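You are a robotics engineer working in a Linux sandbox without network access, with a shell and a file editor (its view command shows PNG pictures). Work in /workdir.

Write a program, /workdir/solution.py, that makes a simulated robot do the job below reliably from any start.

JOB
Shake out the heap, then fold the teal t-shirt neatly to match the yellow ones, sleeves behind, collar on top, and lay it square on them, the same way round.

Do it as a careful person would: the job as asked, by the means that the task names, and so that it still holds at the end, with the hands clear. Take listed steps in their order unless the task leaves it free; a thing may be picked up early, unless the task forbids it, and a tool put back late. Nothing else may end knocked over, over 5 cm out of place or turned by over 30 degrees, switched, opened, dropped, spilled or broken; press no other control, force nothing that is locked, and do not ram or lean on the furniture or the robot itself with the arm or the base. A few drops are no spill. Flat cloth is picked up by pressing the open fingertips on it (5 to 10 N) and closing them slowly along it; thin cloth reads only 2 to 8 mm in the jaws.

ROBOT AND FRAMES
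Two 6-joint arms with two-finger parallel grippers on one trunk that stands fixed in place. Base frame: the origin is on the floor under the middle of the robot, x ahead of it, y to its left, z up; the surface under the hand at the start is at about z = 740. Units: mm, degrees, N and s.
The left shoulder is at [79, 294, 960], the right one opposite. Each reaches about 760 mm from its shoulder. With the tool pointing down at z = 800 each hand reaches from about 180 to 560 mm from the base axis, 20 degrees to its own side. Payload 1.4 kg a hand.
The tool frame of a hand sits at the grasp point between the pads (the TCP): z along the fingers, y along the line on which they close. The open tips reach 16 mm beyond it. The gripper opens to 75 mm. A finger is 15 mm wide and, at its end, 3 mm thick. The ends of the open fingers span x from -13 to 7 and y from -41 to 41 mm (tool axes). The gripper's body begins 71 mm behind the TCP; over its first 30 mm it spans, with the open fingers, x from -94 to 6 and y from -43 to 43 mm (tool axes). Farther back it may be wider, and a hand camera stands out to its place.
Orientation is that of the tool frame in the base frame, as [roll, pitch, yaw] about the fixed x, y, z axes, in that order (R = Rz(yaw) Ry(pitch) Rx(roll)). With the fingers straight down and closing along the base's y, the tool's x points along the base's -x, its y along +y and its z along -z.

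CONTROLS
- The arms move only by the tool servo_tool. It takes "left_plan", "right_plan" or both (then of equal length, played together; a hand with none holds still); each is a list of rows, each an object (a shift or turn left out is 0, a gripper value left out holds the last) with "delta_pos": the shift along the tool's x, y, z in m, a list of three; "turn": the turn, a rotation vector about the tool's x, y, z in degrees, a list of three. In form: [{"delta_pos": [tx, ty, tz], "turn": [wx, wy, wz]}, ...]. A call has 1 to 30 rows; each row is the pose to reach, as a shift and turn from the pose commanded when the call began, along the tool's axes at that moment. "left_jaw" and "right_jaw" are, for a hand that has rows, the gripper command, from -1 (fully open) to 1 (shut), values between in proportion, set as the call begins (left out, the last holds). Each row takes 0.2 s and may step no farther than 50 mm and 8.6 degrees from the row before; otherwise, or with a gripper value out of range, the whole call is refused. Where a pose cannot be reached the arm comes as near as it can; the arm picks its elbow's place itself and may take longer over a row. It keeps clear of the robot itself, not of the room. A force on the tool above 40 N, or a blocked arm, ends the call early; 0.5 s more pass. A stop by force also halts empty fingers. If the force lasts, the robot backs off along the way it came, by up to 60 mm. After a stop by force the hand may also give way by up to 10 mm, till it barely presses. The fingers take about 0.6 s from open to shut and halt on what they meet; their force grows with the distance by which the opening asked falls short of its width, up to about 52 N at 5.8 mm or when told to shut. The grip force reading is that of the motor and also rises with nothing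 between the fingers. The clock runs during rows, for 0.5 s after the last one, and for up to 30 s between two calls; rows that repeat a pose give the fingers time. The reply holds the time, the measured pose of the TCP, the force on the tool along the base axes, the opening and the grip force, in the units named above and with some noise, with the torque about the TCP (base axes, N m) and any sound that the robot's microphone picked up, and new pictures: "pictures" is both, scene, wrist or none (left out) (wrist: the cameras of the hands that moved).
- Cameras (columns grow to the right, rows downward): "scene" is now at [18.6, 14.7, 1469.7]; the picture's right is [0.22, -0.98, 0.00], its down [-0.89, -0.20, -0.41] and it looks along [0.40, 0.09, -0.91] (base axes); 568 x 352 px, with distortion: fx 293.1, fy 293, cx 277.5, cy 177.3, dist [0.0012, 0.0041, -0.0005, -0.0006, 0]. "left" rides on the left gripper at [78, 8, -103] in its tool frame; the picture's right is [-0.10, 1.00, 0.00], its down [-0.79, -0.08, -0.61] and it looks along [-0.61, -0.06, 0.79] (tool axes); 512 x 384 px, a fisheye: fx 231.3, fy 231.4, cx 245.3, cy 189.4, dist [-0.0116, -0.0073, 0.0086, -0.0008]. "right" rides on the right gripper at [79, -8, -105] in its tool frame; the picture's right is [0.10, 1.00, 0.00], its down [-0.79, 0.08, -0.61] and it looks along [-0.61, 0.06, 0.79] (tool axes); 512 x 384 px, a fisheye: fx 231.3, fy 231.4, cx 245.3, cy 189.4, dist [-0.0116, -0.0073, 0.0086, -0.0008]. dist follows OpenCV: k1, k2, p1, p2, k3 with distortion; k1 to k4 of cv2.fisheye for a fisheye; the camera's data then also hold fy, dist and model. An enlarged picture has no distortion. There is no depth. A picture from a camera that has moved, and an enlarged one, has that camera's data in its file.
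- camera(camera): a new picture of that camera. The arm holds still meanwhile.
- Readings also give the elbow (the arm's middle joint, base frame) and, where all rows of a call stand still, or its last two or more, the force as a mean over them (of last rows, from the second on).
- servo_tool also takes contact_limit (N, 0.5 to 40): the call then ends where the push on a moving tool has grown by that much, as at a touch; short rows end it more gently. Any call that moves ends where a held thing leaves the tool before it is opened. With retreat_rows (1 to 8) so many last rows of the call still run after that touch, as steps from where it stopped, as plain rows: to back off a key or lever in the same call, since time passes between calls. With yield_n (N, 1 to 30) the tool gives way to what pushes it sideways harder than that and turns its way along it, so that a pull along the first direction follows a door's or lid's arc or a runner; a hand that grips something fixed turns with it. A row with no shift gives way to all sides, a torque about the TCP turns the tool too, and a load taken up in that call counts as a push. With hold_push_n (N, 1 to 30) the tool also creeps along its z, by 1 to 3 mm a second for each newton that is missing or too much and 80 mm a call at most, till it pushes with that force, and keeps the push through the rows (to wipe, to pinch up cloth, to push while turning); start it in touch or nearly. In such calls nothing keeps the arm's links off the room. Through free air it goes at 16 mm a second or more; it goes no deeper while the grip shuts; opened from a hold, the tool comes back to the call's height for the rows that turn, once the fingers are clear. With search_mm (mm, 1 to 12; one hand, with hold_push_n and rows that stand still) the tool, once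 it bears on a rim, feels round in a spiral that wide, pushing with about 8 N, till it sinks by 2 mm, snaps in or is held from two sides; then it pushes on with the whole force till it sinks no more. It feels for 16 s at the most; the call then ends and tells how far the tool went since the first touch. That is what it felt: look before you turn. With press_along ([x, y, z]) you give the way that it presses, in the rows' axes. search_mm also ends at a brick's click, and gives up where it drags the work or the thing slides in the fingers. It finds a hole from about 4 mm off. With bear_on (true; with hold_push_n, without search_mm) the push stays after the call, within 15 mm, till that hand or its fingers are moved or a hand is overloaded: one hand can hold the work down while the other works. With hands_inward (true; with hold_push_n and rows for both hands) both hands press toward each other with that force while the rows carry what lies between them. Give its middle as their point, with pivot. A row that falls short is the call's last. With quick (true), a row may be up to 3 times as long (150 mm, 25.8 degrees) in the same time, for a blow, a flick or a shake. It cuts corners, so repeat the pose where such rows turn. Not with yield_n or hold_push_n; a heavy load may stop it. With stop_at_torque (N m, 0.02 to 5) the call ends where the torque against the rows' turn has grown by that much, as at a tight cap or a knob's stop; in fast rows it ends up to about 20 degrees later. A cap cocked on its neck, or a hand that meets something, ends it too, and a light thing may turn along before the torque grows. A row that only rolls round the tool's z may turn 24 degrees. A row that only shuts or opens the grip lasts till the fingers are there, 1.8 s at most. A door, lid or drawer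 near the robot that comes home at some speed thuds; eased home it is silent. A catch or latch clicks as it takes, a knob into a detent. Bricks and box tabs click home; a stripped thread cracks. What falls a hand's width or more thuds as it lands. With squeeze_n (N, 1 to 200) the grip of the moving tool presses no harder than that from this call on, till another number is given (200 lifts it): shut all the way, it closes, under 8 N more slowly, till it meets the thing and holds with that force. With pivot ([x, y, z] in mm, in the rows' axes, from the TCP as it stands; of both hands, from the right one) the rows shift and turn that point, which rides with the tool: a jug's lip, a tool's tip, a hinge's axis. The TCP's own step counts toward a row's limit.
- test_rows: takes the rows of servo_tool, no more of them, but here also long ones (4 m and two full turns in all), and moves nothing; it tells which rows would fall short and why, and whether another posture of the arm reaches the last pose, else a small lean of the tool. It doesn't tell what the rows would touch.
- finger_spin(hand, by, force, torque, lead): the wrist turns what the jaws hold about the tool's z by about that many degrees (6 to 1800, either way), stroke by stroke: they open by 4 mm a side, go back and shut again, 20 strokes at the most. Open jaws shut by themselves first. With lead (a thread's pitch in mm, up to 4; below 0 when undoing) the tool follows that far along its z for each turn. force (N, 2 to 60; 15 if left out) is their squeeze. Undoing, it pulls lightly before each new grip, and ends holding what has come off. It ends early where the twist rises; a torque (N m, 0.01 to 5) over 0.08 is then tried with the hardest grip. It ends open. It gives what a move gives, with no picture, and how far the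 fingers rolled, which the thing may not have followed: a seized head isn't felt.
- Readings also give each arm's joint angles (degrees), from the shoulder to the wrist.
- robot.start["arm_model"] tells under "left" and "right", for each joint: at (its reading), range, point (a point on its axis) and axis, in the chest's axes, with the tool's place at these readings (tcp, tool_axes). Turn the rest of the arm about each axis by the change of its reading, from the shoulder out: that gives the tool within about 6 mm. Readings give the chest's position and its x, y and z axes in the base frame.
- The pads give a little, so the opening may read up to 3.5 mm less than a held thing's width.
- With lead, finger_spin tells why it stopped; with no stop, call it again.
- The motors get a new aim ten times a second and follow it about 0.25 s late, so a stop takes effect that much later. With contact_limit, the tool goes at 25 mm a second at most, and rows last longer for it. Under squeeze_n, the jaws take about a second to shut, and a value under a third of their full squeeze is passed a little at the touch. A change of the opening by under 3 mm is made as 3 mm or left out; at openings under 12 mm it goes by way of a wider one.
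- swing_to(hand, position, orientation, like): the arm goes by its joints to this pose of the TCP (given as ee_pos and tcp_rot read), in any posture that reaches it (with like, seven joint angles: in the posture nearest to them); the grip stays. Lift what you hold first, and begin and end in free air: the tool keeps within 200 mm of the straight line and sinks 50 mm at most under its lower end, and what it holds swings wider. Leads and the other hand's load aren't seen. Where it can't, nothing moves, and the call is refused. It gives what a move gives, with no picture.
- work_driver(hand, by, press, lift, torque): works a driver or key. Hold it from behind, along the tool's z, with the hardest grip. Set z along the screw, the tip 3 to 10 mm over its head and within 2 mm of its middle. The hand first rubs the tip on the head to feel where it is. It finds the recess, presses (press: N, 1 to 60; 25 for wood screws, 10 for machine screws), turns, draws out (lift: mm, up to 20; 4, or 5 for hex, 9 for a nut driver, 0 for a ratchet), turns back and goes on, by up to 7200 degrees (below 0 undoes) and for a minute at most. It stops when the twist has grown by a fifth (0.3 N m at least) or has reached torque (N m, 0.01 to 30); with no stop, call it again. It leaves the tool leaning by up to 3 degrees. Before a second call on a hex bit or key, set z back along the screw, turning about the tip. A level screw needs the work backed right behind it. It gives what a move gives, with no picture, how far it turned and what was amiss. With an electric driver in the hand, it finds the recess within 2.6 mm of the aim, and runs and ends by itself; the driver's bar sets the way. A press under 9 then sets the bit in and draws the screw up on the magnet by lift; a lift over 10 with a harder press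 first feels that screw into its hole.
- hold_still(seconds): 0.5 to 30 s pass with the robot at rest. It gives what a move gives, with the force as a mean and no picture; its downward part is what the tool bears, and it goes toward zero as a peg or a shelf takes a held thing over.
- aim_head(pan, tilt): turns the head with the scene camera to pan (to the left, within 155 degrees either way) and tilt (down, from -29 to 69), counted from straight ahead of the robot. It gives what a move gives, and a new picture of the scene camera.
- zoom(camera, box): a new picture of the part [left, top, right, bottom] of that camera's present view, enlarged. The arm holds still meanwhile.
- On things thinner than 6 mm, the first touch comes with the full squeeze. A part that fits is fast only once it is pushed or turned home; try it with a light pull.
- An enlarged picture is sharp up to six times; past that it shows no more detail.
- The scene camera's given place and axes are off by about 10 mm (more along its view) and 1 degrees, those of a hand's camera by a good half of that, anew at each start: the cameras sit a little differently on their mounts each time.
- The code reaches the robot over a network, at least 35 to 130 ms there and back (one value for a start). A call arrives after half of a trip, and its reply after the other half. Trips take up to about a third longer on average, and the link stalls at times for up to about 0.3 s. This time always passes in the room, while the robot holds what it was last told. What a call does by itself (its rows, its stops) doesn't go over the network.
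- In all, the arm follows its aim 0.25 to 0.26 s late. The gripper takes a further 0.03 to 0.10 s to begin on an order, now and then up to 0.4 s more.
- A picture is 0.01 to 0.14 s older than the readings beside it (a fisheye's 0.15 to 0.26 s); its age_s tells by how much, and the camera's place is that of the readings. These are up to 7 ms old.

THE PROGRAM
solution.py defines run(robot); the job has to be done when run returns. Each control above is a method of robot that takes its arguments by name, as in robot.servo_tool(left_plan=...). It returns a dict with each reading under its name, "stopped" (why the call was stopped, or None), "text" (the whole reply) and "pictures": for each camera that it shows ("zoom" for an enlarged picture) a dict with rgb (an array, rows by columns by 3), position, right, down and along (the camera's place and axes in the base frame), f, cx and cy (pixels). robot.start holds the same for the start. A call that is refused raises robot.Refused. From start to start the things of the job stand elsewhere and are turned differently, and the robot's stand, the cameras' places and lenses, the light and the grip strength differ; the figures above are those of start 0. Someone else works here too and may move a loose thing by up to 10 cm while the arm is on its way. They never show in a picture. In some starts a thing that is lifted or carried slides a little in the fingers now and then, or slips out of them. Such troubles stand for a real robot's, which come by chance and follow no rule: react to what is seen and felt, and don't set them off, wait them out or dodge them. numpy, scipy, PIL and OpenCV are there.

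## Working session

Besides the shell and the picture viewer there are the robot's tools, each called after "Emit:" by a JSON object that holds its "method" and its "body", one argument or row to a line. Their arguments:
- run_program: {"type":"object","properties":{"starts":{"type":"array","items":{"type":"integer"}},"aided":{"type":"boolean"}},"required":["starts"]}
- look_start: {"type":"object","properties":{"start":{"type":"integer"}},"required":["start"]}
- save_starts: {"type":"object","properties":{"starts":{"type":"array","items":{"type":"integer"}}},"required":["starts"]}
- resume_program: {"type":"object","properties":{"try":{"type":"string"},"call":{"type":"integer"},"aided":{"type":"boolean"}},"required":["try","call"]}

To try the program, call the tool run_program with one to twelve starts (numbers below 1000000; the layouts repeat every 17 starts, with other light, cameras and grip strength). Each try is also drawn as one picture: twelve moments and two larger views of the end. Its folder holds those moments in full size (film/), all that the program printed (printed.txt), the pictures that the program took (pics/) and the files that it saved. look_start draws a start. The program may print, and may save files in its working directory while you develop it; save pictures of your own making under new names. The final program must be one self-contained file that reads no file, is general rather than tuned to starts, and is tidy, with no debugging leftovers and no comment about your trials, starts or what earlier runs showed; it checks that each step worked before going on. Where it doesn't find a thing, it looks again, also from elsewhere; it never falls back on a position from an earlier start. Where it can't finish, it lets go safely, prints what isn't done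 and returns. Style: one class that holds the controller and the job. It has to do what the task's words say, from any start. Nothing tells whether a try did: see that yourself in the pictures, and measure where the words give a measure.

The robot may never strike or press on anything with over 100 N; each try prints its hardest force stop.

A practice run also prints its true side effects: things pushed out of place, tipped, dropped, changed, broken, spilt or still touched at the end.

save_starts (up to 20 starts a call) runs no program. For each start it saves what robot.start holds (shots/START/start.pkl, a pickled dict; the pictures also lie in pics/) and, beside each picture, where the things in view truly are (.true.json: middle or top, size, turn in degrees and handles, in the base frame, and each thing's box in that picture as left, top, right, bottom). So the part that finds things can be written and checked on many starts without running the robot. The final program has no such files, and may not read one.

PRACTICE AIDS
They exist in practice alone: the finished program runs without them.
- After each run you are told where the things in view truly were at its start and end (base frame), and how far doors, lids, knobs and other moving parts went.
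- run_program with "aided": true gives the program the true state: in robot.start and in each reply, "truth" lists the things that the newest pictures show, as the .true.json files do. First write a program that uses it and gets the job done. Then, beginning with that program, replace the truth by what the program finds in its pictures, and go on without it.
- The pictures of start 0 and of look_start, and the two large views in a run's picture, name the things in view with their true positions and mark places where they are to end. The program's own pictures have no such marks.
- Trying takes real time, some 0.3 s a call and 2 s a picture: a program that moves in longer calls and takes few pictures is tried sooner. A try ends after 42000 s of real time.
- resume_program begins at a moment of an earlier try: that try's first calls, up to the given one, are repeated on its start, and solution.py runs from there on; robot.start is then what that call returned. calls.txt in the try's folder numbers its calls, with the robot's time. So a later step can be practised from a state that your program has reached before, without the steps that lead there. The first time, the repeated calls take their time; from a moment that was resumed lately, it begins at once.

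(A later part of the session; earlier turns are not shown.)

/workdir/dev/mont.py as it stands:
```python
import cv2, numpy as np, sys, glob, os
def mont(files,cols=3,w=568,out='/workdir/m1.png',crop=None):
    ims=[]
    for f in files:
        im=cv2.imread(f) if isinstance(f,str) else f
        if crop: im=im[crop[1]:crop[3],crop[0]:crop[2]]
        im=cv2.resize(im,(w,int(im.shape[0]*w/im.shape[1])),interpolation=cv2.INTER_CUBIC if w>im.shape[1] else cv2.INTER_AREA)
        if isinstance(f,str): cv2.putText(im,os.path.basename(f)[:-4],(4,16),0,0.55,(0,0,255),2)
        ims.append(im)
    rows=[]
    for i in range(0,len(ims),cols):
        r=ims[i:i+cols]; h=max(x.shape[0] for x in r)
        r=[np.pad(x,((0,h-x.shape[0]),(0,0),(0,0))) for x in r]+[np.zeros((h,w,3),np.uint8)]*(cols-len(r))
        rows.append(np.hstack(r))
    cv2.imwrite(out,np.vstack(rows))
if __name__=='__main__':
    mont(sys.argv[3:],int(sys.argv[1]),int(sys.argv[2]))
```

```bash
cd /workdir/dev; cat p_see.py p_see2.py p_hand.py p_pile.py
```

```text
    # ------------------------------------------------------------------ seeing

    def calibrate(self):
        """Find how the head camera sits on its mount from the edges of the robot's own base plate."""
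        pictures = []
        for pan, tilt in ((-35, 64), (45, 64), (8, 69)):
            self.reply = self.robot.aim_head(pan=pan, tilt=tilt)
            pictures.append(self.reply["pictures"]["scene"])
        corners = np.array([[PLATE_FRONT, -PLATE_HALF, PLATE_TOP], [PLATE_FRONT, PLATE_HALF, PLATE_TOP],
                            [PLATE_BACK, PLATE_HALF, PLATE_TOP], [PLATE_BACK, -PLATE_HALF, PLATE_TOP]])
        sides = [(corners[i], corners[(i + 1) % 4], n) for i, n in enumerate((90, 40, 90, 40))]
        rim = np.vstack([np.linspace(a, b, n + 2)[1:-1] for a, b, n in sides])
        outward = np.vstack([np.tile(np.cross(b - a, UP) / np.linalg.norm(b - a), (n, 1)) for a, b, n in sides])

        def edge_points(picture, reach):
            view = View(picture, self.mount)
            pixels = view.project(rim)
            along = view.project(rim + np.cross(UP, outward)) - pixels
            normal = along[:, ::-1] * [-1, 1] / np.linalg.norm(along, axis=1)[:, None]
            offsets = np.arange(-reach - 3, reach + 3.1, 0.25)
            probe = (pixels[:, None] + normal[:, None] * offsets[:, None]).astype(np.float32)
            green = cv2.GaussianBlur(view.rgb[..., 1].astype(np.float32), (0, 0), 0.7)
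            line = cv2.remap(green, probe[..., 0], probe[..., 1], cv2.INTER_CUBIC, borderMode=cv2.BORDER_REPLICATE)
            rise = (line[:, 16:-8] - line[:, 8:-16]) * (line[:, 24:] > 1.5 * line[:, :-24] + 10)
            best = rise.argmax(1)
            found = pixels + normal * offsets[12 + best][:, None]
            good = (rise.max(1) > 12) & (best > 0) & (best < rise.shape[1] - 1)
            good &= ((found > 5) & (found < np.array(green.shape[::-1]) - 6)).all(1)
            return picture, rim[good], found[good], normal[good]

        def misfit(mount, seen):
            gaps = [((View(p, mount).project(points) - found) * normal).sum(1) for p, points, found, normal in seen]
            return np.concatenate(gaps + [0.3 * mount / [1, 1, 1, 10, 10, 15]])

        for reach in (26, 12, 5, 2):
            seen = [edge_points(p, reach) for p in pictures]
            fit = least_squares(misfit, self.mount, args=(seen,), loss="cauchy", f_scale=reach / 6,
                                x_scale=[1, 1, 1, 10, 10, 10])
            self.mount = fit.x
        if (np.abs(fit.fun) < 0.7).sum() < 120:
            raise Trouble("the base plate was not seen well enough to calibrate the head camera")
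        return View(pictures[-1], self.mount)

    def find_table(self, view):
        """The table's far, right and near edges, as offsets along its own axes."""
        depths, sides = np.arange(60.0, 860, 2), np.arange(-520.0, 560, 2)

        def slopes(angle):
            axes = np.stack([unit(angle), unit(angle + 90)], 1)
            flat = np.stack(np.meshgrid(depths, sides, indexing="ij"), -1) @ axes.T
            colour = view.sample(np.dstack([flat, np.full(flat.shape[:2], TABLE)])).astype(np.float32) + 1
            bare = (colour.min(-1) > 0.62 * colour.max(-1)) & (colour.max(-1) > 40) & (flat[..., 0] > 195)
            bare = cv2.erode(bare.astype(np.uint8), np.ones((9, 9), np.uint8))
            gray = cv2.GaussianBlur(np.log(colour[..., 0]), (0, 0), 1.0)
            return axes, bare, [np.clip(g, -0.015, 0.015) * bare for g in np.gradient(gray)]

        def far_edge(angle):
            darker = -slopes(angle)[2][0][:, sides > -200].mean(1) * (depths > 520)
            return darker.max(), angle, depths[darker.argmax()]

        angle = max(far_edge(a) for a in np.arange(-30, 31, 2.0))[1]
        _, angle, self.table_far = max(far_edge(a) for a in angle + np.arange(-1.5, 1.6, 0.5))
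        self.table_axes, bare, (deeper, leftward) = slopes(angle)
        top = (depths > self.table_far - 380) & (depths < self.table_far - 10)
        self.table_right = sides[(leftward[top].mean(0) * (sides < 50)).argmax()]
        front = np.abs(deeper[:, sides > self.table_right]).sum(1) / (bare[:, sides > self.table_right].sum(1) + 60)
        front *= (depths < self.table_far - 480) & (depths > self.table_far - 540)
        self.table_near = depths[front.argmax()] if front.max() > 0.004 else self.table_far - 520

    def enlarge(self, points):
        """An enlarged picture from the head camera that shows these points."""
        pixels = self.head.project(points)
        size = np.array(self.head.rgb.shape[1::-1])
        low, high = np.clip(pixels.min(0), 0, size - 20), np.clip(pixels.max(0), 20, size)
        self.reply = self.reply | self.robot.zoom(camera="scene", box=[int(v) for v in (*low, *high)])
        return View(self.reply["pictures"]["zoom"], self.mount)

    def top_view(self, low, high, height=2.0):
        """The table between two corners as seen from above, on the map's grid, and which cells are hidden."""
        view = self.enlarge([at((x, y), height) for x in (low[0], high[0]) for y in (low[1], high[1])])
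        points = np.dstack([MAP, np.full(MAP.shape[:2], TABLE + height)])
        rgb = view.sample(points)
        share = (PLATE_TOP - TABLE - height) / (view.position[2] - TABLE - height)
        over = MAP + (view.position[:2] - MAP) * share
        hidden = (over[..., 0] < PLATE_FRONT + 3) & (np.abs(over[..., 1]) < PLATE_HALF + 3) | (rgb.max(-1) == 0)
        return rgb, hidden

    def see_cloth(self, height=2.0):
        """The teal cloth from above: its colours, its cells and the points of its visible outline."""
        points = np.dstack([MAP, np.full(MAP.shape[:2], TABLE)])
        self.reply = self.reply | self.robot.camera(camera="scene")
        self.head = View(self.reply["pictures"]["scene"], self.mount)
        on_table = np.abs(MAP @ self.table_axes[:, 0] - self.table_far + 300) < 305
        rough = largest(teal(self.head.sample(points)) & on_table)
        if rough.sum() * CELL**2 < 4000:
            raise Trouble("the teal t-shirt is not in view")
        rgb, hidden = self.top_view(MAP[rough].min(0) - 25, MAP[rough].max(0) + 25, height)
        cells = teal(rgb) & on_table
        cells = ndimage.binary_dilation(ndimage.binary_fill_holes(largest(cells)), np.ones((3, 3)))
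        rim = max(cv2.findContours(cells.astype(np.uint8), cv2.RETR_EXTERNAL, cv2.CHAIN_APPROX_NONE)[0], key=len)[::3, 0, ::-1]
        rim = rim[~ndimage.binary_dilation(hidden, iterations=4)[tuple(rim.T)]]
        self.rim_distance = CELL * (ndimage.distance_transform_edt(~cells) - ndimage.distance_transform_edt(cells))
        return rgb, cells, MAP[tuple(rim.T)]

    @staticmethod
    def find_print(rgb, cells):
        """The pose of the shirt's chest by its print, and the marks that were seen (pattern, base); or None."""
        inner = ndimage.binary_erosion(cells, iterations=3)
        moon = largest(yellow(rgb) & inner)
        if moon.sum() * CELL**2 < 1100:
            return None
        red = rgb[..., 0].astype(float)
        labels, count = ndimage.label((red > 2.2 * np.median(red[inner]) + 15) & inner & ~ndimage.binary_dilation(moon, iterations=2))
        stars = np.array([MAP[labels == i].mean(0) for i in range(1, count + 1) if 45 < (labels == i).sum() * CELL**2 < 450])
        centre, best = MAP[moon].mean(0), None
        for star in stars:
            angle = heading(star - centre) - heading(PRINT[1] - PRINT[0])
            gaps = np.linalg.norm((centre + (PRINT[1:] - PRINT[0]) @ axes_of(angle).T)[:, None] - stars, axis=-1)
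            seen = gaps.min(1) < 14
            if seen[0] and seen.sum() > (1 if best is None else len(best[0]) - 1):
                best = PRINT[np.r_[True, seen]], np.vstack([centre, stars[gaps.argmin(1)[seen]]])
        if best is None:
            return None
        own, found = (points - points.mean(0) for points in best)
        angle = np.degrees(np.arctan2((own[:, 0] * found[:, 1] - own[:, 1] * found[:, 0]).sum(), (own * found).sum()))
        return np.r_[best[1].mean(0) + axes_of(angle) @ (MIDDLE - best[0].mean(0)), angle, 0, 0], best

    @staticmethod
    def fit_shirt(rim, pose, marks):
        """Fit the pattern, less what is folded under, to the outline and the print.

        Returns the pose, the creases and how far each point of the outline lies outside that shape. The
        creases map a side (1, -1) to its v at the hem and the shoulder, and 0 to the cross fold's u at v = -95 and 95.
        """
        u, v = to_pattern(pose, rim).T
        creases = {}
        for side in (1, -1):
            if (side * v).max() < 205:
                edge = side * v[(side * v > 50) & (np.abs(u - 320) < 60)]
                creases[side] = np.full(2, np.median(edge) if len(edge) else 95.0)
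        if u.min() > 110:
            creases[0] = np.full(2, np.percentile(u, 10))

        def gaps(values):
            points = to_pattern(values[:5], rim)
            (u, v), beyond = points.T, outside(PATTERN, points)
            for side, (first, second) in zip(creases, values[5:].reshape(-1, 2)):
                line = side * v - first - (second - first) * u / LENGTH if side else first + (second - first) * (v + 95) / 190 - u
                beyond = np.maximum(beyond, line)
            return beyond

        def misfit(values, scale):
            return np.r_[np.arctan(gaps(values) / scale) * (40 / len(rim)) ** 0.5, (to_base(values[:5], marks[0]) - marks[1]).ravel() / 4,
                         values[3:5] / 2.5, (values[5:] - start[5:]) / 100]

        values = start = np.concatenate([pose, *creases.values()])
        for scale in (12.0, 4.0):
            values = least_squares(misfit, values, args=(scale,)).x
        return values[:5], dict(zip(creases, values[5:].reshape(-1, 2))), gaps(values)

    def calibrate_hand(self, hand):
        """Find how a hand's camera sits on its mount from where it sees the open fingertips."""
        picture, (tip, rot) = self.reply["pictures"][hand], self.measured(hand)
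        corners = np.array([tip + rot @ [10.0, side * (self.reply[hand + "_width"] / 2 + 1.5), -1.0] for side in (-1, 1)])
        shade = np.log(picture["rgb"].max(-1).astype(np.float32) + 10)
        found = []
        for side, (u, v) in zip((-1, 1), View(picture).project(corners).astype(int)):
            wedge = np.array([[-2, 0], [2, 0], [2 + 13, 18], [-4.5, 18]]) * [side, 1] + [16, 8]
            pattern = cv2.fillPoly(np.ones((25 * 4, 33 * 4), np.float32), [np.int32(wedge * 4 + 2)], 0)
            pattern = cv2.GaussianBlur(cv2.resize(pattern, (33, 25), interpolation=cv2.INTER_AREA), (0, 0), 0.7)
            score = cv2.matchTemplate(shade[v - 45:v + 55, u - 50:u + 50], pattern, cv2.TM_CCOEFF_NORMED)
            if score.max() < 0.7:
                return
            peak = np.maximum(score - score.max() + 0.02, 0)
            found.append(np.array(ndimage.center_of_mass(peak))[::-1] + [u - 50 + 16, v - 45 + 8])
        fit = least_squares(lambda mount: np.r_[(View(picture, mount).project(corners) - found).ravel(),
                                                0.5 * mount / [0.6, 0.6, 0.6, 6, 6, 6]], np.zeros(6))
        if fit.cost < 4:
            self.hand_mounts[hand] = fit.x

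    def locate(self, hand, height=2.0):
        """How the fingertips truly lie against their reading: a shift and a turn, or None if it can't be told.

        The cloth's outline in the hand's picture is matched to the head camera's last map of it.
        """
        self.quality = None
        view, tip = View(self.reply["pictures"][hand], self.hand_mounts[hand]), self.measured(hand)[0]
        cloth = cv2.morphologyEx(teal(view.rgb).astype(np.uint8), cv2.MORPH_OPEN, np.ones((5, 5), np.uint8))
        cloth = ndimage.binary_fill_holes(cloth)
        red = cv2.GaussianBlur(view.rgb[..., 0].astype(np.float32), (0, 0), 0.8)
        rows, columns = (index[::3] for index in np.nonzero(cloth & ~ndimage.binary_erosion(cloth)))
        inward = np.stack([g[rows, columns] for g in np.gradient(cv2.GaussianBlur(cloth.astype(np.float32), (0, 0), 2))], 1)[:, ::-1]
        inward /= np.linalg.norm(inward, axis=1)[:, None] + 1e-6
        pixels, offsets = np.c_[columns, rows], np.arange(-3, 6.1, 0.5)
        probe = (pixels[:, None] - inward[:, None] * offsets[:, None]).astype(np.float32)
        line = cv2.remap(red, probe[..., 0], probe[..., 1], cv2.INTER_LINEAR) if len(pixels) else np.zeros((0, len(offsets)))
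        rise = np.maximum(np.gradient(line, axis=1), 0) ** 2 + 1e-6
        pixels = pixels - inward * ((rise * offsets).sum(1) / rise.sum(1))[:, None]
        rays = view.rays(pixels[line[:, -1] > 1.5 * line[:, 0] + 25]) @ view.axes.T
        rays = rays[rays[:, 2] < -0.25]
        if len(rays) < 40:
            return None

        def gaps(error):
            turn = Rotation.from_rotvec(error[3:], degrees=True)
            eye, seen = tip + error[:3] + turn.apply(view.position - tip), turn.apply(rays)
            reach = (TABLE + height - eye[2]) / np.minimum(seen[:, 2], -0.05)
            cells = (eye[:2] + seen[:, :2] * reach[:, None] - MAP[0, 0]).T / CELL
            return ndimage.map_coordinates(self.rim_distance, cells, order=1, mode="nearest") / (1 + (reach / 300) ** 2)

        def misfit(error, scale):
            return np.r_[np.arctan(gaps(error) / scale) * (30 / len(rays)) ** 0.5, error / [7, 7, 4, 2.5, 2.5, 3]]

        error = np.zeros(6)
        for scale in (8.0, 3.0, 1.5):
            error = least_squares(misfit, error, args=(scale,), x_scale=[3, 3, 3, 1, 1, 1]).x
        self.quality = (np.abs(gaps(error)) < 2.5).mean(), len(rays)
        if self.quality[0] < 0.6 or np.linalg.norm(error[:3]) > 30:
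            return None
        return error[:3], Rotation.from_rotvec(error[3:], degrees=True).as_matrix()

    def face(self, spot):
        """Turn the head to a spot on the table."""
        tilt = np.degrees(np.arctan2(730, np.hypot(*spot)))
        self.reply = self.robot.aim_head(pan=round(heading(spot)), tilt=round(min(tilt + 4, 69)))
        self.head = View(self.reply["pictures"]["scene"], self.mount)

    def rough_pile(self, view):
        """The map cells that show the yellow pile; the yellow in the teal shirt's print is left out."""
        rgb = view.sample(np.dstack([MAP, np.full(MAP.shape[:2], TABLE + PILE_HEIGHT - 2)]))
        on_table = np.abs(MAP @ self.table_axes[:, 0] - self.table_far + 270) < 275
        return largest(yellow(rgb) & on_table & ~ndimage.binary_fill_holes(teal(rgb)))

    @staticmethod
    def fit_pile(rgb, cells, hidden):
        """The middle of the top yellow shirt and the heading of its collar, and the share of its outline that fits."""
        rim = max(cv2.findContours(cells.astype(np.uint8), cv2.RETR_EXTERNAL, cv2.CHAIN_APPROX_NONE)[0], key=len)[::3, 0, ::-1]
        rim = MAP[tuple(rim[~ndimage.binary_dilation(hidden, iterations=4)[tuple(rim.T)]].T)]
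        seen = MAP[cells][::40]

        def gaps(pose, points):
            return outside(PILE, (points - pose[:2]) @ axes_of(pose[2]))

        def misfit(pose, scale):
            return np.r_[np.arctan(gaps(pose, rim) / scale), np.maximum(gaps(pose, seen) - 10, 0) / 20]

        def collar(pose):
            angles = np.linspace(-55, 55, 23)
            arcs = [np.c_[96 - radius * np.cos(np.radians(angles)), radius * np.sin(np.radians(angles))] for radius in np.arange(48, 78, 2.0)]
            places = (np.array(arcs) @ axes_of(pose[2]).T + pose[:2] - MAP[0, 0]) / CELL
            shade = np.median(ndimage.map_coordinates(np.log(rgb[..., 0] + 5.0), np.moveaxis(places, -1, 0), order=1), axis=1)
            return ((shade[:-6] + shade[6:]) / 2 - shade[3:-3]).max()

        fits = []
        for angle in range(-180, 180, 45):
            pose = np.r_[MAP[cells].mean(0) + 10 * unit(angle), angle]
            for scale in (15.0, 4.0):
                fit = least_squares(misfit, pose, args=(scale,), max_nfev=15)
                pose = fit.x
            fits.append((fit.cost / len(rim) - 3 * collar(pose), pose, collar(pose)))
        fits.sort(key=lambda fit: fit[0])
        _, pose, _ = fits[0]
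        note('pile', [(round(a, 2), round(wrap(b[2])), round(c, 3)) for a, b, c in fits[:4]])
        return np.r_[pose[:2], wrap(pose[2])], (np.abs(gaps(pose, rim)) < 6).sum() * 3 * CELL / 700

    def find_pile(self):
        self.face((400, 400))
        cells = self.rough_pile(self.head)
        if cells.sum() * CELL**2 < 6000:
            raise Trouble("the yellow pile is not in view")
        centre = MAP[cells].mean(0)
        self.park(centre)
        self.face(centre)
        rgb, hidden = self.top_view(centre - 190, centre + 190, PILE_HEIGHT - 2)
        pile, share = self.fit_pile(rgb, ndimage.binary_fill_holes(largest(yellow(rgb))), hidden)
        note('PILE', pile, share, [t for t in self.reply.get('truth', []) if 'yellow' in t['name']][:1])
        self.snap('pile', rgb, marks=PILE @ axes_of(pile[2]).T + pile[:2])
        return pile
```

```bash
cd /workdir/dev; cat x_base.py x_e6.py x_e7.py x_run.py x_dbg.py x_top.py | cut -c1-260; cat mk.sh; cat show.py
```

```text
    def look(self, tag, height=2.0):
        rgb, cells, rim = self.see_cloth(height)
        found = self.find_print(rgb, cells)
        if found is None:
            self.snap(tag, rgb)
            raise Trouble('no print')
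        pose, folds, gaps = self.fit_shirt(rim, *found)
        note('LOOK', tag, pose, folds, 'gaps', np.abs(gaps).mean().round(1), gaps.min().round(), gaps.max().round(), 'area', round(cells.sum() * CELL**2))
        self.truth()
        self.snap(tag, rgb, pose, folds)
        return pose, folds

    def turn(self, pose, goal, grips, height, n=6):
        tracks = {}
        for hand, uv in grips.items():
            track = []
            for s in np.linspace(0, 1, n + 1):
                p = pose + (goal - pose) * s
                p[3:] = pose[3:] if s == 0 else 0
                h = 0 if s == 0 else 3 if s == 1 else height
                track.append(way(at(to_base(p, uv), h), p[2], roll_play=1 if s in (0, 1) else 20))
            tracks[hand] = track
        self.handle(tracks)

    def fold_side(self, pose, side, arc, us=(30, 395), width=(88, 88), peeks=(), stretch=4):
        tracks = {}
        flat = np.r_[pose[:3], 0, pose[4]]
        for hand, u, w, st in (('right', us[0], width[0], -stretch), ('left', us[1], width[1], stretch)):
            track = [way(at(to_base(pose, (u, side * w)), 0), pose[2], 6, roll_play=1)]
            for v, z in arc:
                track.append(way(at(to_base(flat, (u + st, side * (w + v))), z), pose[2], 10, roll_play=25 if z > 10 else 3))
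            tracks[hand] = track
        self.handle(tracks, peeks=peeks)

    def setup(self):
        if self.reply['time'] > 1:
            self.move(self.plan({h: [way((310, 330 * SIDE[h], 980), 0, 20), way((330, 150 * SIDE[h], 980), 0, 5)] for h in HANDS})[0], opening=75, rest=2, pictures='wrist')
        for h in HANDS:
            self.calibrate_hand(h)
        note('mounts', self.hand_mounts)
        self.park()
        self.head = self.calibrate()
        self.find_table(self.head)


    def look(self, tag):
        rgb, cells, rim = self.see_cloth()
        found = self.find_print(rgb, cells)
        if found is None:
            self.snap(tag, rgb)
            raise Trouble('no print')
        pose, folds, gaps = self.fit_shirt(rim, *found)
        note('LOOK', tag, pose, folds, 'gaps', np.abs(gaps).mean().round(1), gaps.min().round(), gaps.max().round(), 'area', round(cells.sum() * CELL**2))
        self.truth()
        self.snap(tag, rgb, pose, folds)
        return pose, folds

    def turn(self, pose, goal, grips, height, n=6):
        tracks = {}
        for hand, uv in grips.items():
            track = []
            for s in np.linspace(0, 1, n + 1):
                p = pose + (goal - pose) * s
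                p[3:] = pose[3:] if s == 0 else 0
                h = 0 if s == 0 else 3 if s == 1 else height
                track.append(way(at(to_base(p, uv), h), p[2], roll_play=1 if s in (0, 1) else 20))
            tracks[hand] = track
        self.handle(tracks)

    def fold_side(self, pose, side, arc, us=(30, 395), width=(88, 88), peeks=(), stretch=4):
        tracks = {}
        flat = np.r_[pose[:3], 0, pose[4]]
        for hand, u, w, st in (('right', us[0], width[0], -stretch), ('left', us[1], width[1], stretch)):
            track = [way(at(to_base(pose, (u, side * w)), 0), pose[2], 6, roll_play=1)]
            for v, z in arc:
                track.append(way(at(to_base(flat, (u + st, side * (w + v))), z), pose[2], 10, roll_play=25 if z > 10 else 3))
            tracks[hand] = track
        self.handle(tracks, peeks=peeks)

    def half(self, pose, arc, grips, u=212, peeks=(), opening=30):
        tracks = {}
        for hand, v in grips.items():
            track = [way(at(to_base(pose, (u, v)), 2), pose[2] + 90, 5, roll_play=1)]
            for du, z in arc:
                track.append(way(at(to_base(pose, (u + du, v)), z), pose[2] + 90, 10, roll_play=25 if z > 15 else 3))
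            tracks[hand] = track
        if len(tracks) == 2:
            tracks = min(tracks, {h: tracks[OTHER[h]] for h in HANDS}, key=lambda t: self.plan_grip(t)[1])
        self.handle(tracks, peeks=peeks, opening=opening, height=6)

    def job(self):
        sid = start_id(self.robot)
        for h in HANDS:
            if h not in self.reply['pictures']:
                self.jaws([h], 75)
                self.reply = self.reply | self.robot.camera(camera=h)
            self.calibrate_hand(h)
        self.park()
        self.head = self.calibrate()
        self.find_table(self.head)
        pose, _ = self.look('start')
        arcs = [[(-15, 60), (-55, 130), (-115, 175), (-165, 185), (-150, 160), (-100, 115), (-50, 60), (0, 5)],
                [(-15, 60), (-55, 130), (-110, 180), (-140, 190), (-130, 160), (-70, 110), (-20, 55), (25, 5)]]
        arc = arcs[sid in (3, 15, 7)]
        goal = np.array([410, 35 + (50 if sid == 7 else 0), 72., 0, 0])
        self.turn(pose, goal, {'left': (375, 150), 'right': (45, -125)}, 10)
        pose, _ = self.look('turned')
        self.fold_side(pose, -1, arc, peeks=(4,))
        pose, folds = self.look('fold1')
        self.fold_side(pose, 1, arc, peeks=(4,))
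        pose, folds = self.look('fold2')
        arc = [(10, 60), (40, 140), (90, 210), (130, 240), (120, 205), (60, 150), (-10, 80), (-80, 12)]
        self.half(pose, arc, {'left': 0} if sid in (0, 3) else {'left': 65, 'right': -65}, peeks=(4,))
        self.look('half')


def run(robot):
    c = ShirtFolder(robot)
    try:
        c.job()
    except Trouble as e:
        note('TROUBLE', e)
        c.peek('trouble')
    def half(self, pose, folds, goal, u=212, inset=12, opening=40, peeks=()):
        """goal: middle of the fold edge and the collar's heading"""
        tracks = {}
        edges = {h: folds[SIDE[h]][0] + (folds[SIDE[h]][1] - folds[SIDE[h]][0]) * u / LENGTH for h in HANDS}
        spots = {h: to_base(pose, (u, SIDE[h] * (edges[h] - inset))) for h in HANDS}
        middle = (spots['left'] + spots['right']) / 2
        w = np.linalg.norm(spots['left'] - spots['right']) / 2 - 3
        a0, a1 = pose[2], goal[2]
        far = goal[:2] + 235 * unit(a1)
        path = [(middle, a0, 60), (middle, a0, 150), (middle, a0, 245), ((middle + far) / 2, (a0 + a1) / 2, 255), (far, a1, 245)]
        path += [(goal[:2] + d * unit(a1), a1, z) for d, z in ((215, 205), (150, 150), (75, 80), (20, 35), (0, 15))]
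        for h in HANDS:
            tracks[h] = [way(at(spots[h], 1), a0, 8, roll_play=1)]
            tracks[h] += [way(at(c + SIDE[h] * w * unit(a + 90), z), a, 10, roll_play=25 if z > 40 else 8, tilt_play=40) for c, a, z in path]
        self.handle(tracks, peeks=peeks, opening=opening, height=6, release=55)

    def job(self):
        self.setup()
        pose, folds = self.look('strip', 6)
        self.half(pose, folds, np.array([300, 40, 15.]), peeks=(3, 7))
        self.look('half', 15)
        self.find_pile()


def run(robot):
    c = ShirtFolder(robot)
    try:
        c.job()
    except Trouble as e:
        note('TROUBLE', e)
        c.peek('trouble')

    # ---- development only
    def log(self, tag, hands=()):
        o = '%s t=%.1f real=%.0f' % (tag, self.reply['time'], time.time() - T0)
        for h in hands:
            p, R = self.measured(h)
            o += ' | %s p=%s d=%s F=%s w=%.1f' % (h[0], np.round(p).astype(int), np.round(p - self.command[h][0]).astype(int),
                np.round(self.reply[h + '_ft_force']).astype(int), self.reply[h + '_width'])
        note(o)

    def snap(self, tag, rgb, pose=None, folds={}, marks=()):
        im = np.ascontiguousarray(rgb[..., ::-1])
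        px = lambda p: np.round(((np.asarray(p) - MAP[0, 0]) / CELL)[..., ::-1] * 8).astype(np.int32)
        if pose is not None:
            cv2.polylines(im, [px(to_base(pose, PATTERN))], True, (0, 0, 255), 1, cv2.LINE_AA, 3)
            for s, (a, b) in folds.items():
                cv2.polylines(im, [px(to_base(pose, [[0, s * a], [LENGTH, s * b]] if s else [[a, -95], [b, 95]]))], False, (255, 0, 255), 1, cv2.LINE_AA, 3)
        for m in marks:
            cv2.circle(im, tuple(int(v) for v in px(m[:2])), 20, (0, 255, 255), 1, cv2.LINE_AA, 3)
        im = np.ascontiguousarray(im[::-1, ::-1])
        self.count = getattr(self, 'count', 0) + 1
        cv2.imwrite('top%02d_%s.jpg' % (self.count, tag), im)

    def peek(self, tag):
        self.reply = self.reply | self.robot.zoom(camera='scene', box=[120, 50, 450, 290])
        self.count = getattr(self, 'count', 0) + 1
        cv2.imwrite('top%02d_%s.jpg' % (self.count, tag), self.reply['pictures']['zoom']['rgb'][..., ::-1])

    def truth(self):
        for t in self.reply.get('truth', []):
            if 'teal' in t['name']:
                note('  truth %s' % {k: t[k] for k in t if k not in ('name', 'corners')})


import time
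T0 = time.time()
np.set_printoptions(suppress=True, precision=1, linewidth=200)


def note(*a):
    with open('log.txt', 'a') as f:
        print(*a, file=f)


def ang(R):
    a = Rotation.from_matrix(R @ np.diag([-1, 1, -1.])).as_euler('ZYX', degrees=True)
    return '%d/%d/%d' % (round(a[0]), round(-a[1]), round(a[2]))


def ARM_MODEL(robot):
    return {'left': {'at': [16.33, 13.46, 0.0, 89.55, 77.15, 90.2, 15.82], 'range': [[-148.0, 173.0], [-88.0, 118.0], [0.0, 0.0], [2.0, 175.0], [-88.0, 88.0], [2.0, 178.0], [-118.0, 118.0]], 'point': [[60.0, 300.0, -40.9], [79.2, 294.4, 0.0], [79.2, 294.4, 0.0
            'right': {'at': [45.63, 19.59, 0.0, 79.8, 80.64, 90.58, 44.89], 'range': [[-148.0, 173.0], [-88.0, 118.0], [0.0, 0.0], [2.0, 175.0], [-88.0, 88.0], [2.0, 178.0], [-118.0, 118.0]], 'point': [[60.0, -300.0, -40.9], [74.0, -285.7, 0.0], [74.0, -285.7,
#!/bin/bash
cd /workdir/dev; ./build.sh /workdir/solution.py p_geom.py p_shape.py x_top.py x_ids.py p_vis.py p_ctl.py nl.py p_plan.py nl.py p_see.py p_see2.py p_hand.py p_pile.py p_op.py x_dbg.py "$@"
import sys,glob,cv2,numpy as np
sys.path.insert(0,'/workdir/dev')
from mont import mont
# usage: show.py run starts(comma) pattern cols width
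run,starts,pat,cols,w=sys.argv[1:6]
ims=[]
for s in starts.split(','):
    fs=sorted(set(sum([glob.glob(f'/workdir/runs/{int(run):03d}_start{s}/top{p}.jpg') for p in pat.split(',')],[])))
    for f in fs:
        im=cv2.imread(f)
        if im.shape[1]>800:
            col=im.max((0,2))>0; row=im.max((1,2))>0
            ys=np.nonzero(row)[0]; xs=np.nonzero(col)[0]
            cx=(xs[0]+xs[-1])//2; x0=int(np.clip(cx-240,0,im.shape[1]-480))
            im=im[40:460,x0:x0+480]
        im=cv2.resize(im,(int(w),int(w)*im.shape[0]//im.shape[1]),interpolation=cv2.INTER_AREA if im.shape[1]>int(w) else cv2.INTER_CUBIC)
        cv2.putText(im,s+' '+f.split('/')[-1][3:-4],(4,16),0,0.55,(0,0,255),2); ims.append(im)
mont(ims,int(cols),int(w))
```

View /workdir/start0/pics/000_scene.png

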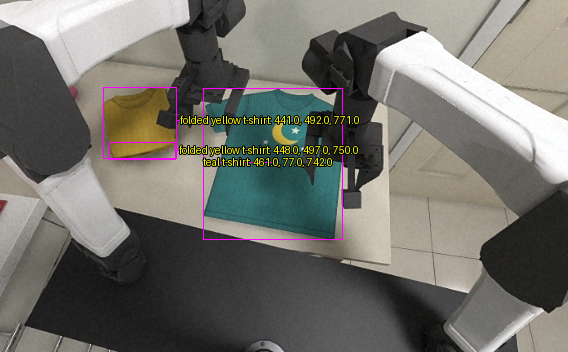

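```bash
cd /workdir; ls runs; ls runs/013*; cat runs/013*/log.txt | cut -c1-400; cat runs/013*/printed.txt | cut -c1-600; cat shots/0/pics/*.true.json | head -c 2500
```

```text
002_start1
004_start0
005_start0
006_start0
007_start0
007_start1
007_start10
007_start12
007_start13
007_start15
007_start16
007_start2
007_start3
007_start5
007_start7
007_start9
008_start0
008_start10
008_start15
008_start2
008_start3
008_start9
009_start1
009_start15
009_start5
009_start7
009_start9
010_start0
010_start15
010_start2
010_start3
010_start7
010_start9
011_start9
012_start9
013_start9
calls.txt
film
film.png
log.txt
pics
printed.txt
solution.py
top01_strip.jpg
top02_peek.jpg
top03_peek.jpg
top04_half.jpg
top05_pile.jpg
mounts {'left': array([ 0.1, -0. , -0.3, -2. , -5.2,  5.5]), 'right': array([ 0.1, -0. ,  0.2, -1.1, -2.8, -8.9])}
LOOK strip [440.   31.8  75.6  -2.1  -2.1] {1: array([95.2, 86.3]), -1: array([ 75.9, 100.9])} gaps 1.4 -10.0 4.0 area 75172
  truth {'centre': [445.0, 51.0, 748.0], 'top_z': 766.0, 'own_corners': [[358.0, -162.0, 742.0], [390.0, -158.0, 742.0], [444.0, 179.0, 741.0], [526.0, 134.0, 749.0]], 'lies_open': 0.5, 'neck': [487.0, 238.0, 742.0]}
plan 31 {'left': ['76/-5/0', '76/-5/0', '76/-5/0', '76/-5/-10', '45/5/-10', '15/15/-10', '15/10/0', '15/5/0', '15/0/0', '15/0/0', '15/0/0'], 'right': ['76/20/0', '76/25/0', '76/30/0', '76/40/0', '45/40/0', '15/45/0', '15/35/0', '15/25/0', '15/20/0', '15/20/0', '15/20/0']}
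  aim l (array([ 2.3, -1.5, -5.2]), array([-4.6, -5.4, -3.3])) (np.float64(0.7185929648241206), 199)
  aim r (array([ 1.1, -1.8, -1.7]), array([ 1.9, -0.3, -0.8])) (np.float64(0.6), 160)
 low t=117.5 real=56 | l p=[361  52 762] d=[-20  -8  14] F=[-5  1  1] w=39.7 | r p=[511  13 762] d=[-16  14  17] F=[-13  -7   1] w=40.0
 press t=119.0 real=72 | l p=[361  53 749] d=[ -4 -21  36] F=[-6  2 14] w=39.7 | r p=[507  12 744] d=[-1 26 58] F=[-10  -6  12] w=40.0
 shut t=120.2 real=100 | l p=[373  47 749] d=[  8 -26  37] F=[-2  2 12] w=2.2 | r p=[504  17 745] d=[-4 30 59] F=[-11  -6  12] w=3.2
   off {'left': array([10.3, -2.2,  3.2]), 'right': array([-6.4,  4.8,  2.4])}
at3 t=124.1 real=167 | l p=[354  44 991] d=[-11  -5   1] F=[ 0  0 -2] w=2.2 | r p=[494  23 975] d=[-13  10 -11] F=[-1  1 -2] w=3.2
at7 t=127.4 real=220 | l p=[407 144 897] d=[-16  -7   2] F=[ 8 -2  0] w=2.2 | r p=[447  19 889] d=[-16   8  -3] F=[8 7 1] w=3.2
end t=129.8 real=260 | l p=[264 106 768] d=[-15  -6   8] F=[ 3 -2 -2] w=2.2 | r p=[299 -18 764] d=[-18  11   7] F=[ 4  4 -2] w=3.2
LOOK half [279.6  48.2  14.6  -5.   -2.6] {1: array([ 12.2, 152.7]), -1: array([ 29. , 177.7]), 0: array([169.9, 199.9])} gaps 4.1 -18.0 4.0 area 53289
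  truth {'centre': [366.0, 60.0, 755.0], 'top_z': 791.0, 'own_corners': [[405.0, 152.0, 744.0], [424.0, -9.0, 744.0], [465.0, 19.0, 741.0], [406.0, 132.0, 751.0]], 'lies_open': 0.36, 'neck': [488.0, 93.0, 742.0]}
pile [(np.float64(-0.14), -22, np.float64(0.088)), (np.float64(-0.14), -22, np.float64(0.088)), (np.float64(0.29), 154, np.float64(0.007)), (np.float64(0.29), 154, np.float64(0.007))]
PILE [497.9 348.7 -22.3] 0.8742857142857143 [{'name': 'folded yellow t-shirt', 'centre': [499.0, 355.0, 771.0], 'size': [189.0, 229.0, 21.0], 'yaw': -112.0, 'tilt': 0, 'foot_top_z': [761.0, 782.0]}]
{"time_s": 0.0, "things": [{"name": "teal t-shirt", "centre": [461.0, 77.0, 742.0], "corners": [[239.0, -102.0, 742.0], [589.0, -169.0, 743.0], [561.0, 335.0, 743.0], [220.0, 230.0, 742.0]], "top_z": 748.0, "own_corners": [[220.0, 230.0, 742.0], [239.0, -102.0, 742.0], [589.0, -169.0, 743.0], [561.0, 335.0, 743.0]], "lies_open": 1.0, "neck": [663.0, 88.0, 742.0], "box": [57, 24, 300, 244]}, {"name": "folded yellow t-shirt", "centre": [441.0, 492.0, 771.0], "size": [189.0, 229.0, 21.0], "yaw": -57.0, "tilt": 0, "foot_top_z": [761.0, 782.0], "box": [337, 73, 438, 208]}, {"name": "folded yellow t-shirt", "centre": [448.0, 497.0, 750.0], "size": [189.0, 229.0, 21.0], "yaw": -60.0, "tilt": 0, "foot_top_z": [738.0, 762.0], "box": [337, 72, 426, 199]}]}{"time_s": 0.0, "things": [{"name": "teal t-shirt", "centre": [461.0, 77.0, 742.0], "corners": [[239.0, -102.0, 742.0], [589.0, -169.0, 743.0], [561.0, 335.0, 743.0], [220.0, 230.0, 742.0]], "top_z": 748.0, "own_corners": [[220.0, 230.0, 742.0], [239.0, -102.0, 742.0], [589.0, -169.0, 743.0], [561.0, 335.0, 743.0]], "lies_open": 1.0, "neck": [663.0, 88.0, 742.0], "box": [177, 67, 418, 268]}, {"name": "folded yellow t-shirt", "centre": [441.0, 492.0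, 771.0], "size": [189.0, 229.0, 21.0], "yaw": -57.0, "tilt": 0, "foot_top_z": [761.0, 782.0], "box": [413, 183, 475, 257]}, {"name": "folded yellow t-shirt", "centre": [448.0, 497.0, 750.0], "size": [189.0, 229.0, 21.0], "yaw": -60.0, "tilt": 0, "foot_top_z": [738.0, 762.0], "box": [411, 179, 472, 251]}]}{"time_s": 0.0, "things": [{"name": "teal t-shirt", "centre": [461.0, 77.0, 742.0], "corners": [[239.0, -102.0, 742.0], [589.0, -169.0, 743.0], [561.0, 335.0, 743.0], [220.0, 230.0, 742.0]], "top_z": 748.0, "own_corners": [[220.0, 230.0, 742.0], [239.0, -102.0, 742.0], [589.0, -169.0, 743.0], [561.0, 335.0, 743.0]], "lies_open": 1.0, "neck": [663.0, 88.0, 742.0], "box": [203, 88, 342, 239]}, {"name": "folded yellow t-shirt", "centre": [441.0, 492.0, 771.0], "size": [189.0, 229.0, 21.0], "yaw": -57.0, "tilt": 0, "foot_top_z": [761.0, 782.0], "box": [103, 87, 176, 158]}, {"name": "folded yellow t-shirt", "centre": [448.0, 497.0, 750.0], "size": [189.0, 229.0, 21.0], "yaw": -60.0, "tilt": 0, "foot_top_z": [738.0, 762.0], "box": [109, 142, 175, 159]}]}
```

```bash
cd /workdir; python3 dev/mont.py 3 520 runs/013_start9/top0*.jpg; cp m1.png m2.png; python3 dev/show.py 10 9,15 '*' 5 330
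```

```text
(no output)
```

View /workdir/m2.png

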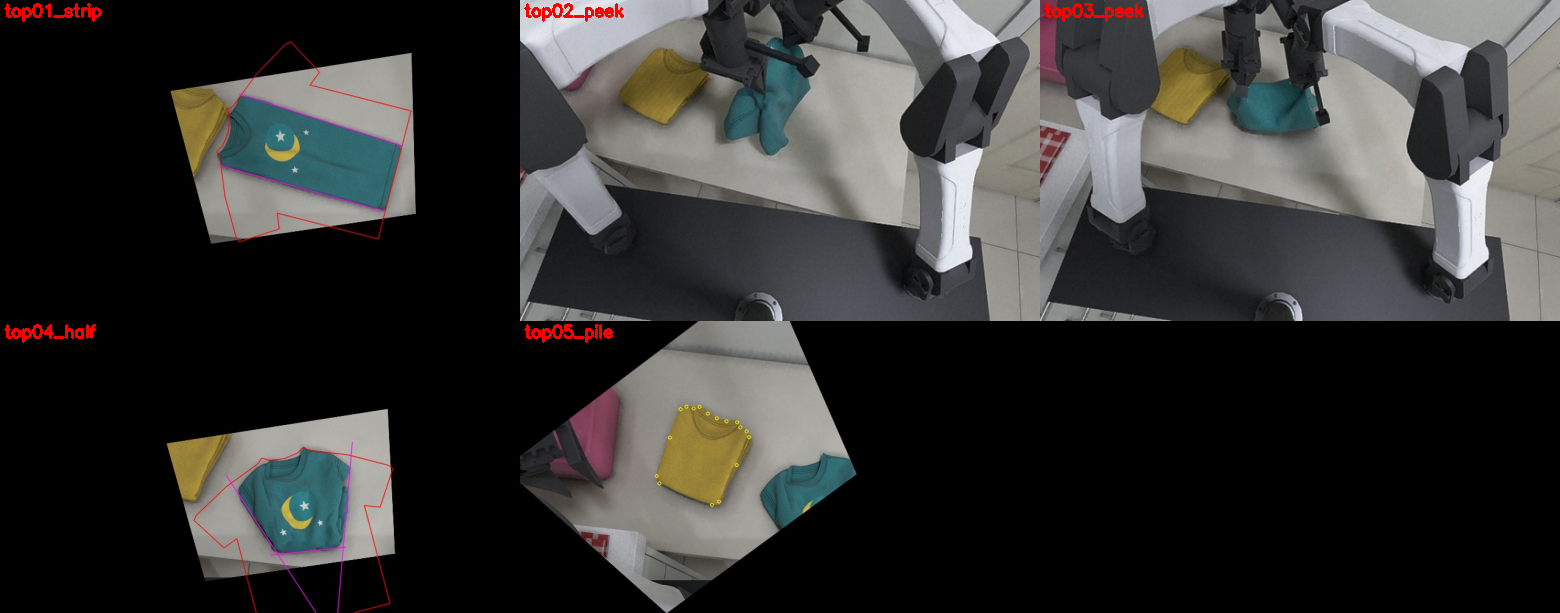

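View /workdir/m1.png

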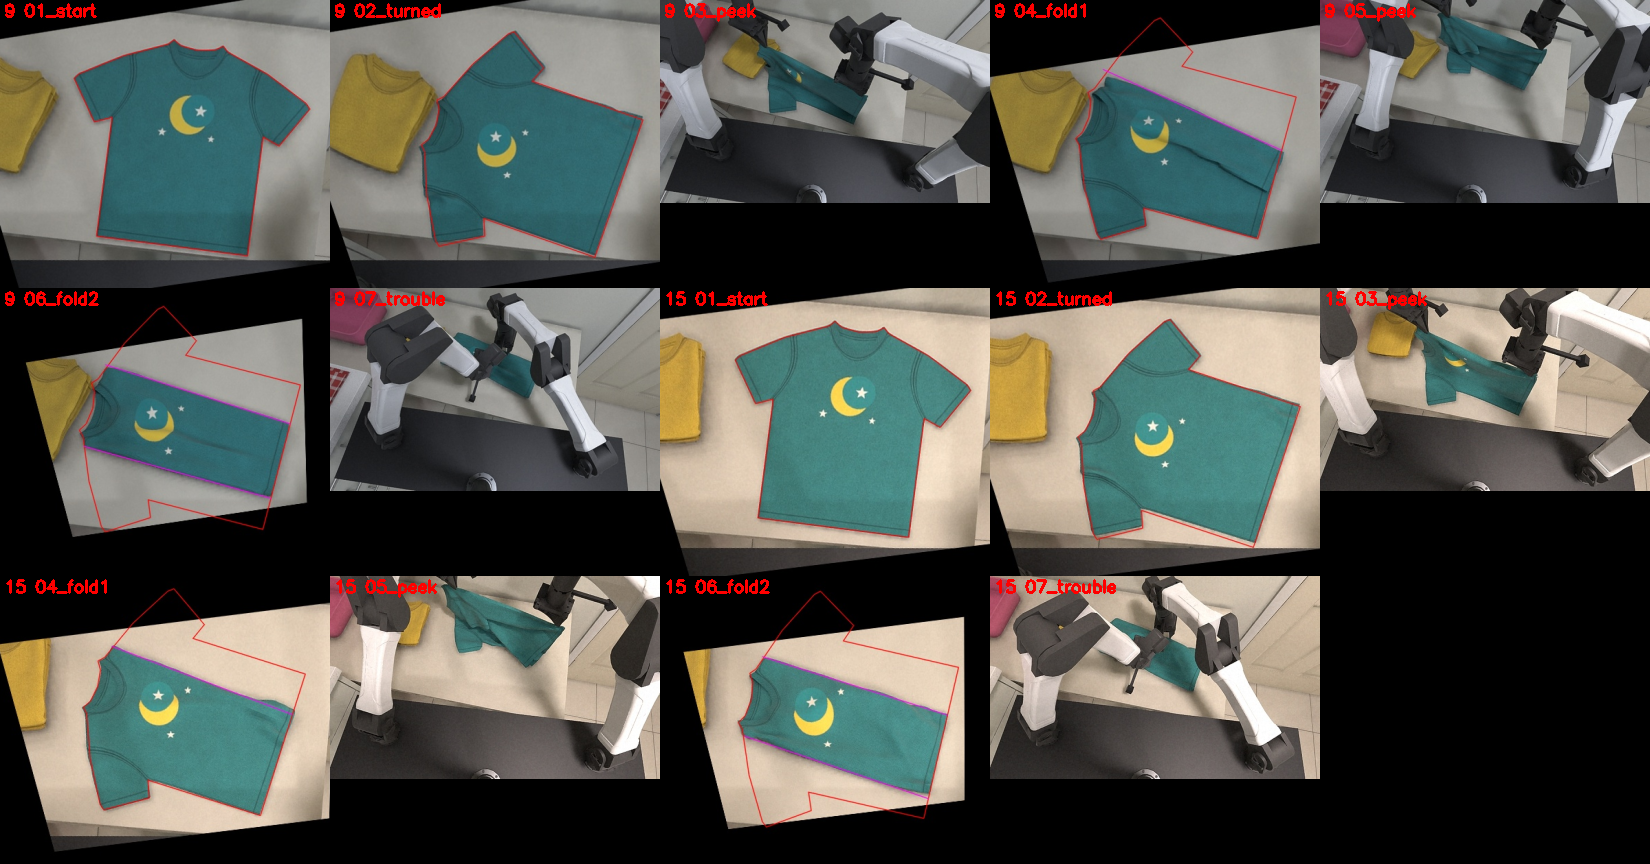

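```bash
cd /workdir/dev; cat t.py | head -40; cat build.sh; cat x_ids.py | cut -c1-300; cat v9.py | head -40
```

```text
import pickle,sys
sys.path.insert(0,'dev')
from mont import mont
ims=[]
for s in (0,9,13,7,16,10):
    D=pickle.load(open(f'runs/007_start{s}/data.pkl','rb'))
    ims.append(D['views'][1]['pictures']['scene']['rgb'][:,:,::-1].copy())
    print(s,D['views'][5]['pictures']['zoom']['rgb'].shape,D['views'][5]['pictures']['zoom']['f'],D['views'][1]['pictures']['scene']['f'],D['views'][1]['pictures']['scene']['rgb'].shape)
mont(ims,3,568)
#!/bin/bash
# usage: build.sh out parts...
cd /workdir/dev; out=$1; shift; cat "$@" > $out; python3 -m py_compile $out

IDS={3: [354.1, 171.3, 307.8, -123.0], 84: [253.1, 101.4, 349.7, -179.2], 5002: [284.7, 171.9, 266.8, -37.2], 33: [297.3, 150.0, 309.5, -116.4], 8: [294.8, 157.0, 321.7, -77.4], 500000: [345.0, 287.1, 269.8, -16.0], 5: [367.3, 239.9, 269.2, -31.3], 17: [296.8, 261.4, 266.9, -39.1], 1000: [328.2, 217
def start_id(robot):
    q=np.r_[robot.start["left_ee_pos"][:2],robot.start["right_ee_pos"][:2]]
    return min(IDS,key=lambda s:np.abs(q-IDS[s]).sum())
exec(open('../solution.py').read())
import pickle
note=lambda *a:print(*a)
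for s in [0,1,2,3,5,7,9,10,12,13,15,16]:
    D=pickle.load(open(f'../runs/007_start{s}/data.pkl','rb'))
    class Rb:
        start=D['start']; it=iter([3,1,0])
        def aim_head(self,**k): return D['views'][next(self.it)]
        def zoom(self,**k): return dict(pictures=dict(zoom=D['views'][1]['pictures']['scene']))
    c=ShirtFolder(Rb()); c.find_table(c.calibrate()); c.head=View(D['views'][1]['pictures']['scene'],c.mount)
    T=[t for t in D['start']['truth'] if 'yellow' in t['name']]; T.sort(key=lambda t:-t['centre'][2])
    t=time.time(); cells=c.rough_pile(c.head); ce=MAP[cells].mean(0); rgb,hid=c.top_view(ce-190,ce+190,38)
    p,sh=c.fit_pile(rgb,cells,hid); print('  ',s,p-np.r_[T[0]['centre'][:2],T[0]['yaw']+90],round(sh,2),c.resting_place('left',ce),round(time.time()-t,1))
c.park=lambda *a:None
c.command={h:(c.resting_place(h),orient(0,15)) for h in HANDS}
c.handle=lambda tr,**k:(lambda P:print(round(P[1]),{h:[ang(r) for _,r in P[0][h]] for h in HANDS}))(c.plan_grip(tr))
c.table_axes=np.eye(2); c.table_far=700; c.table_near=180
for x in (440,400):
  c.half(np.array([x,32,75.,0,0]),{1:(90,90),-1:(90,90)},np.array([300,40,15.]))
```

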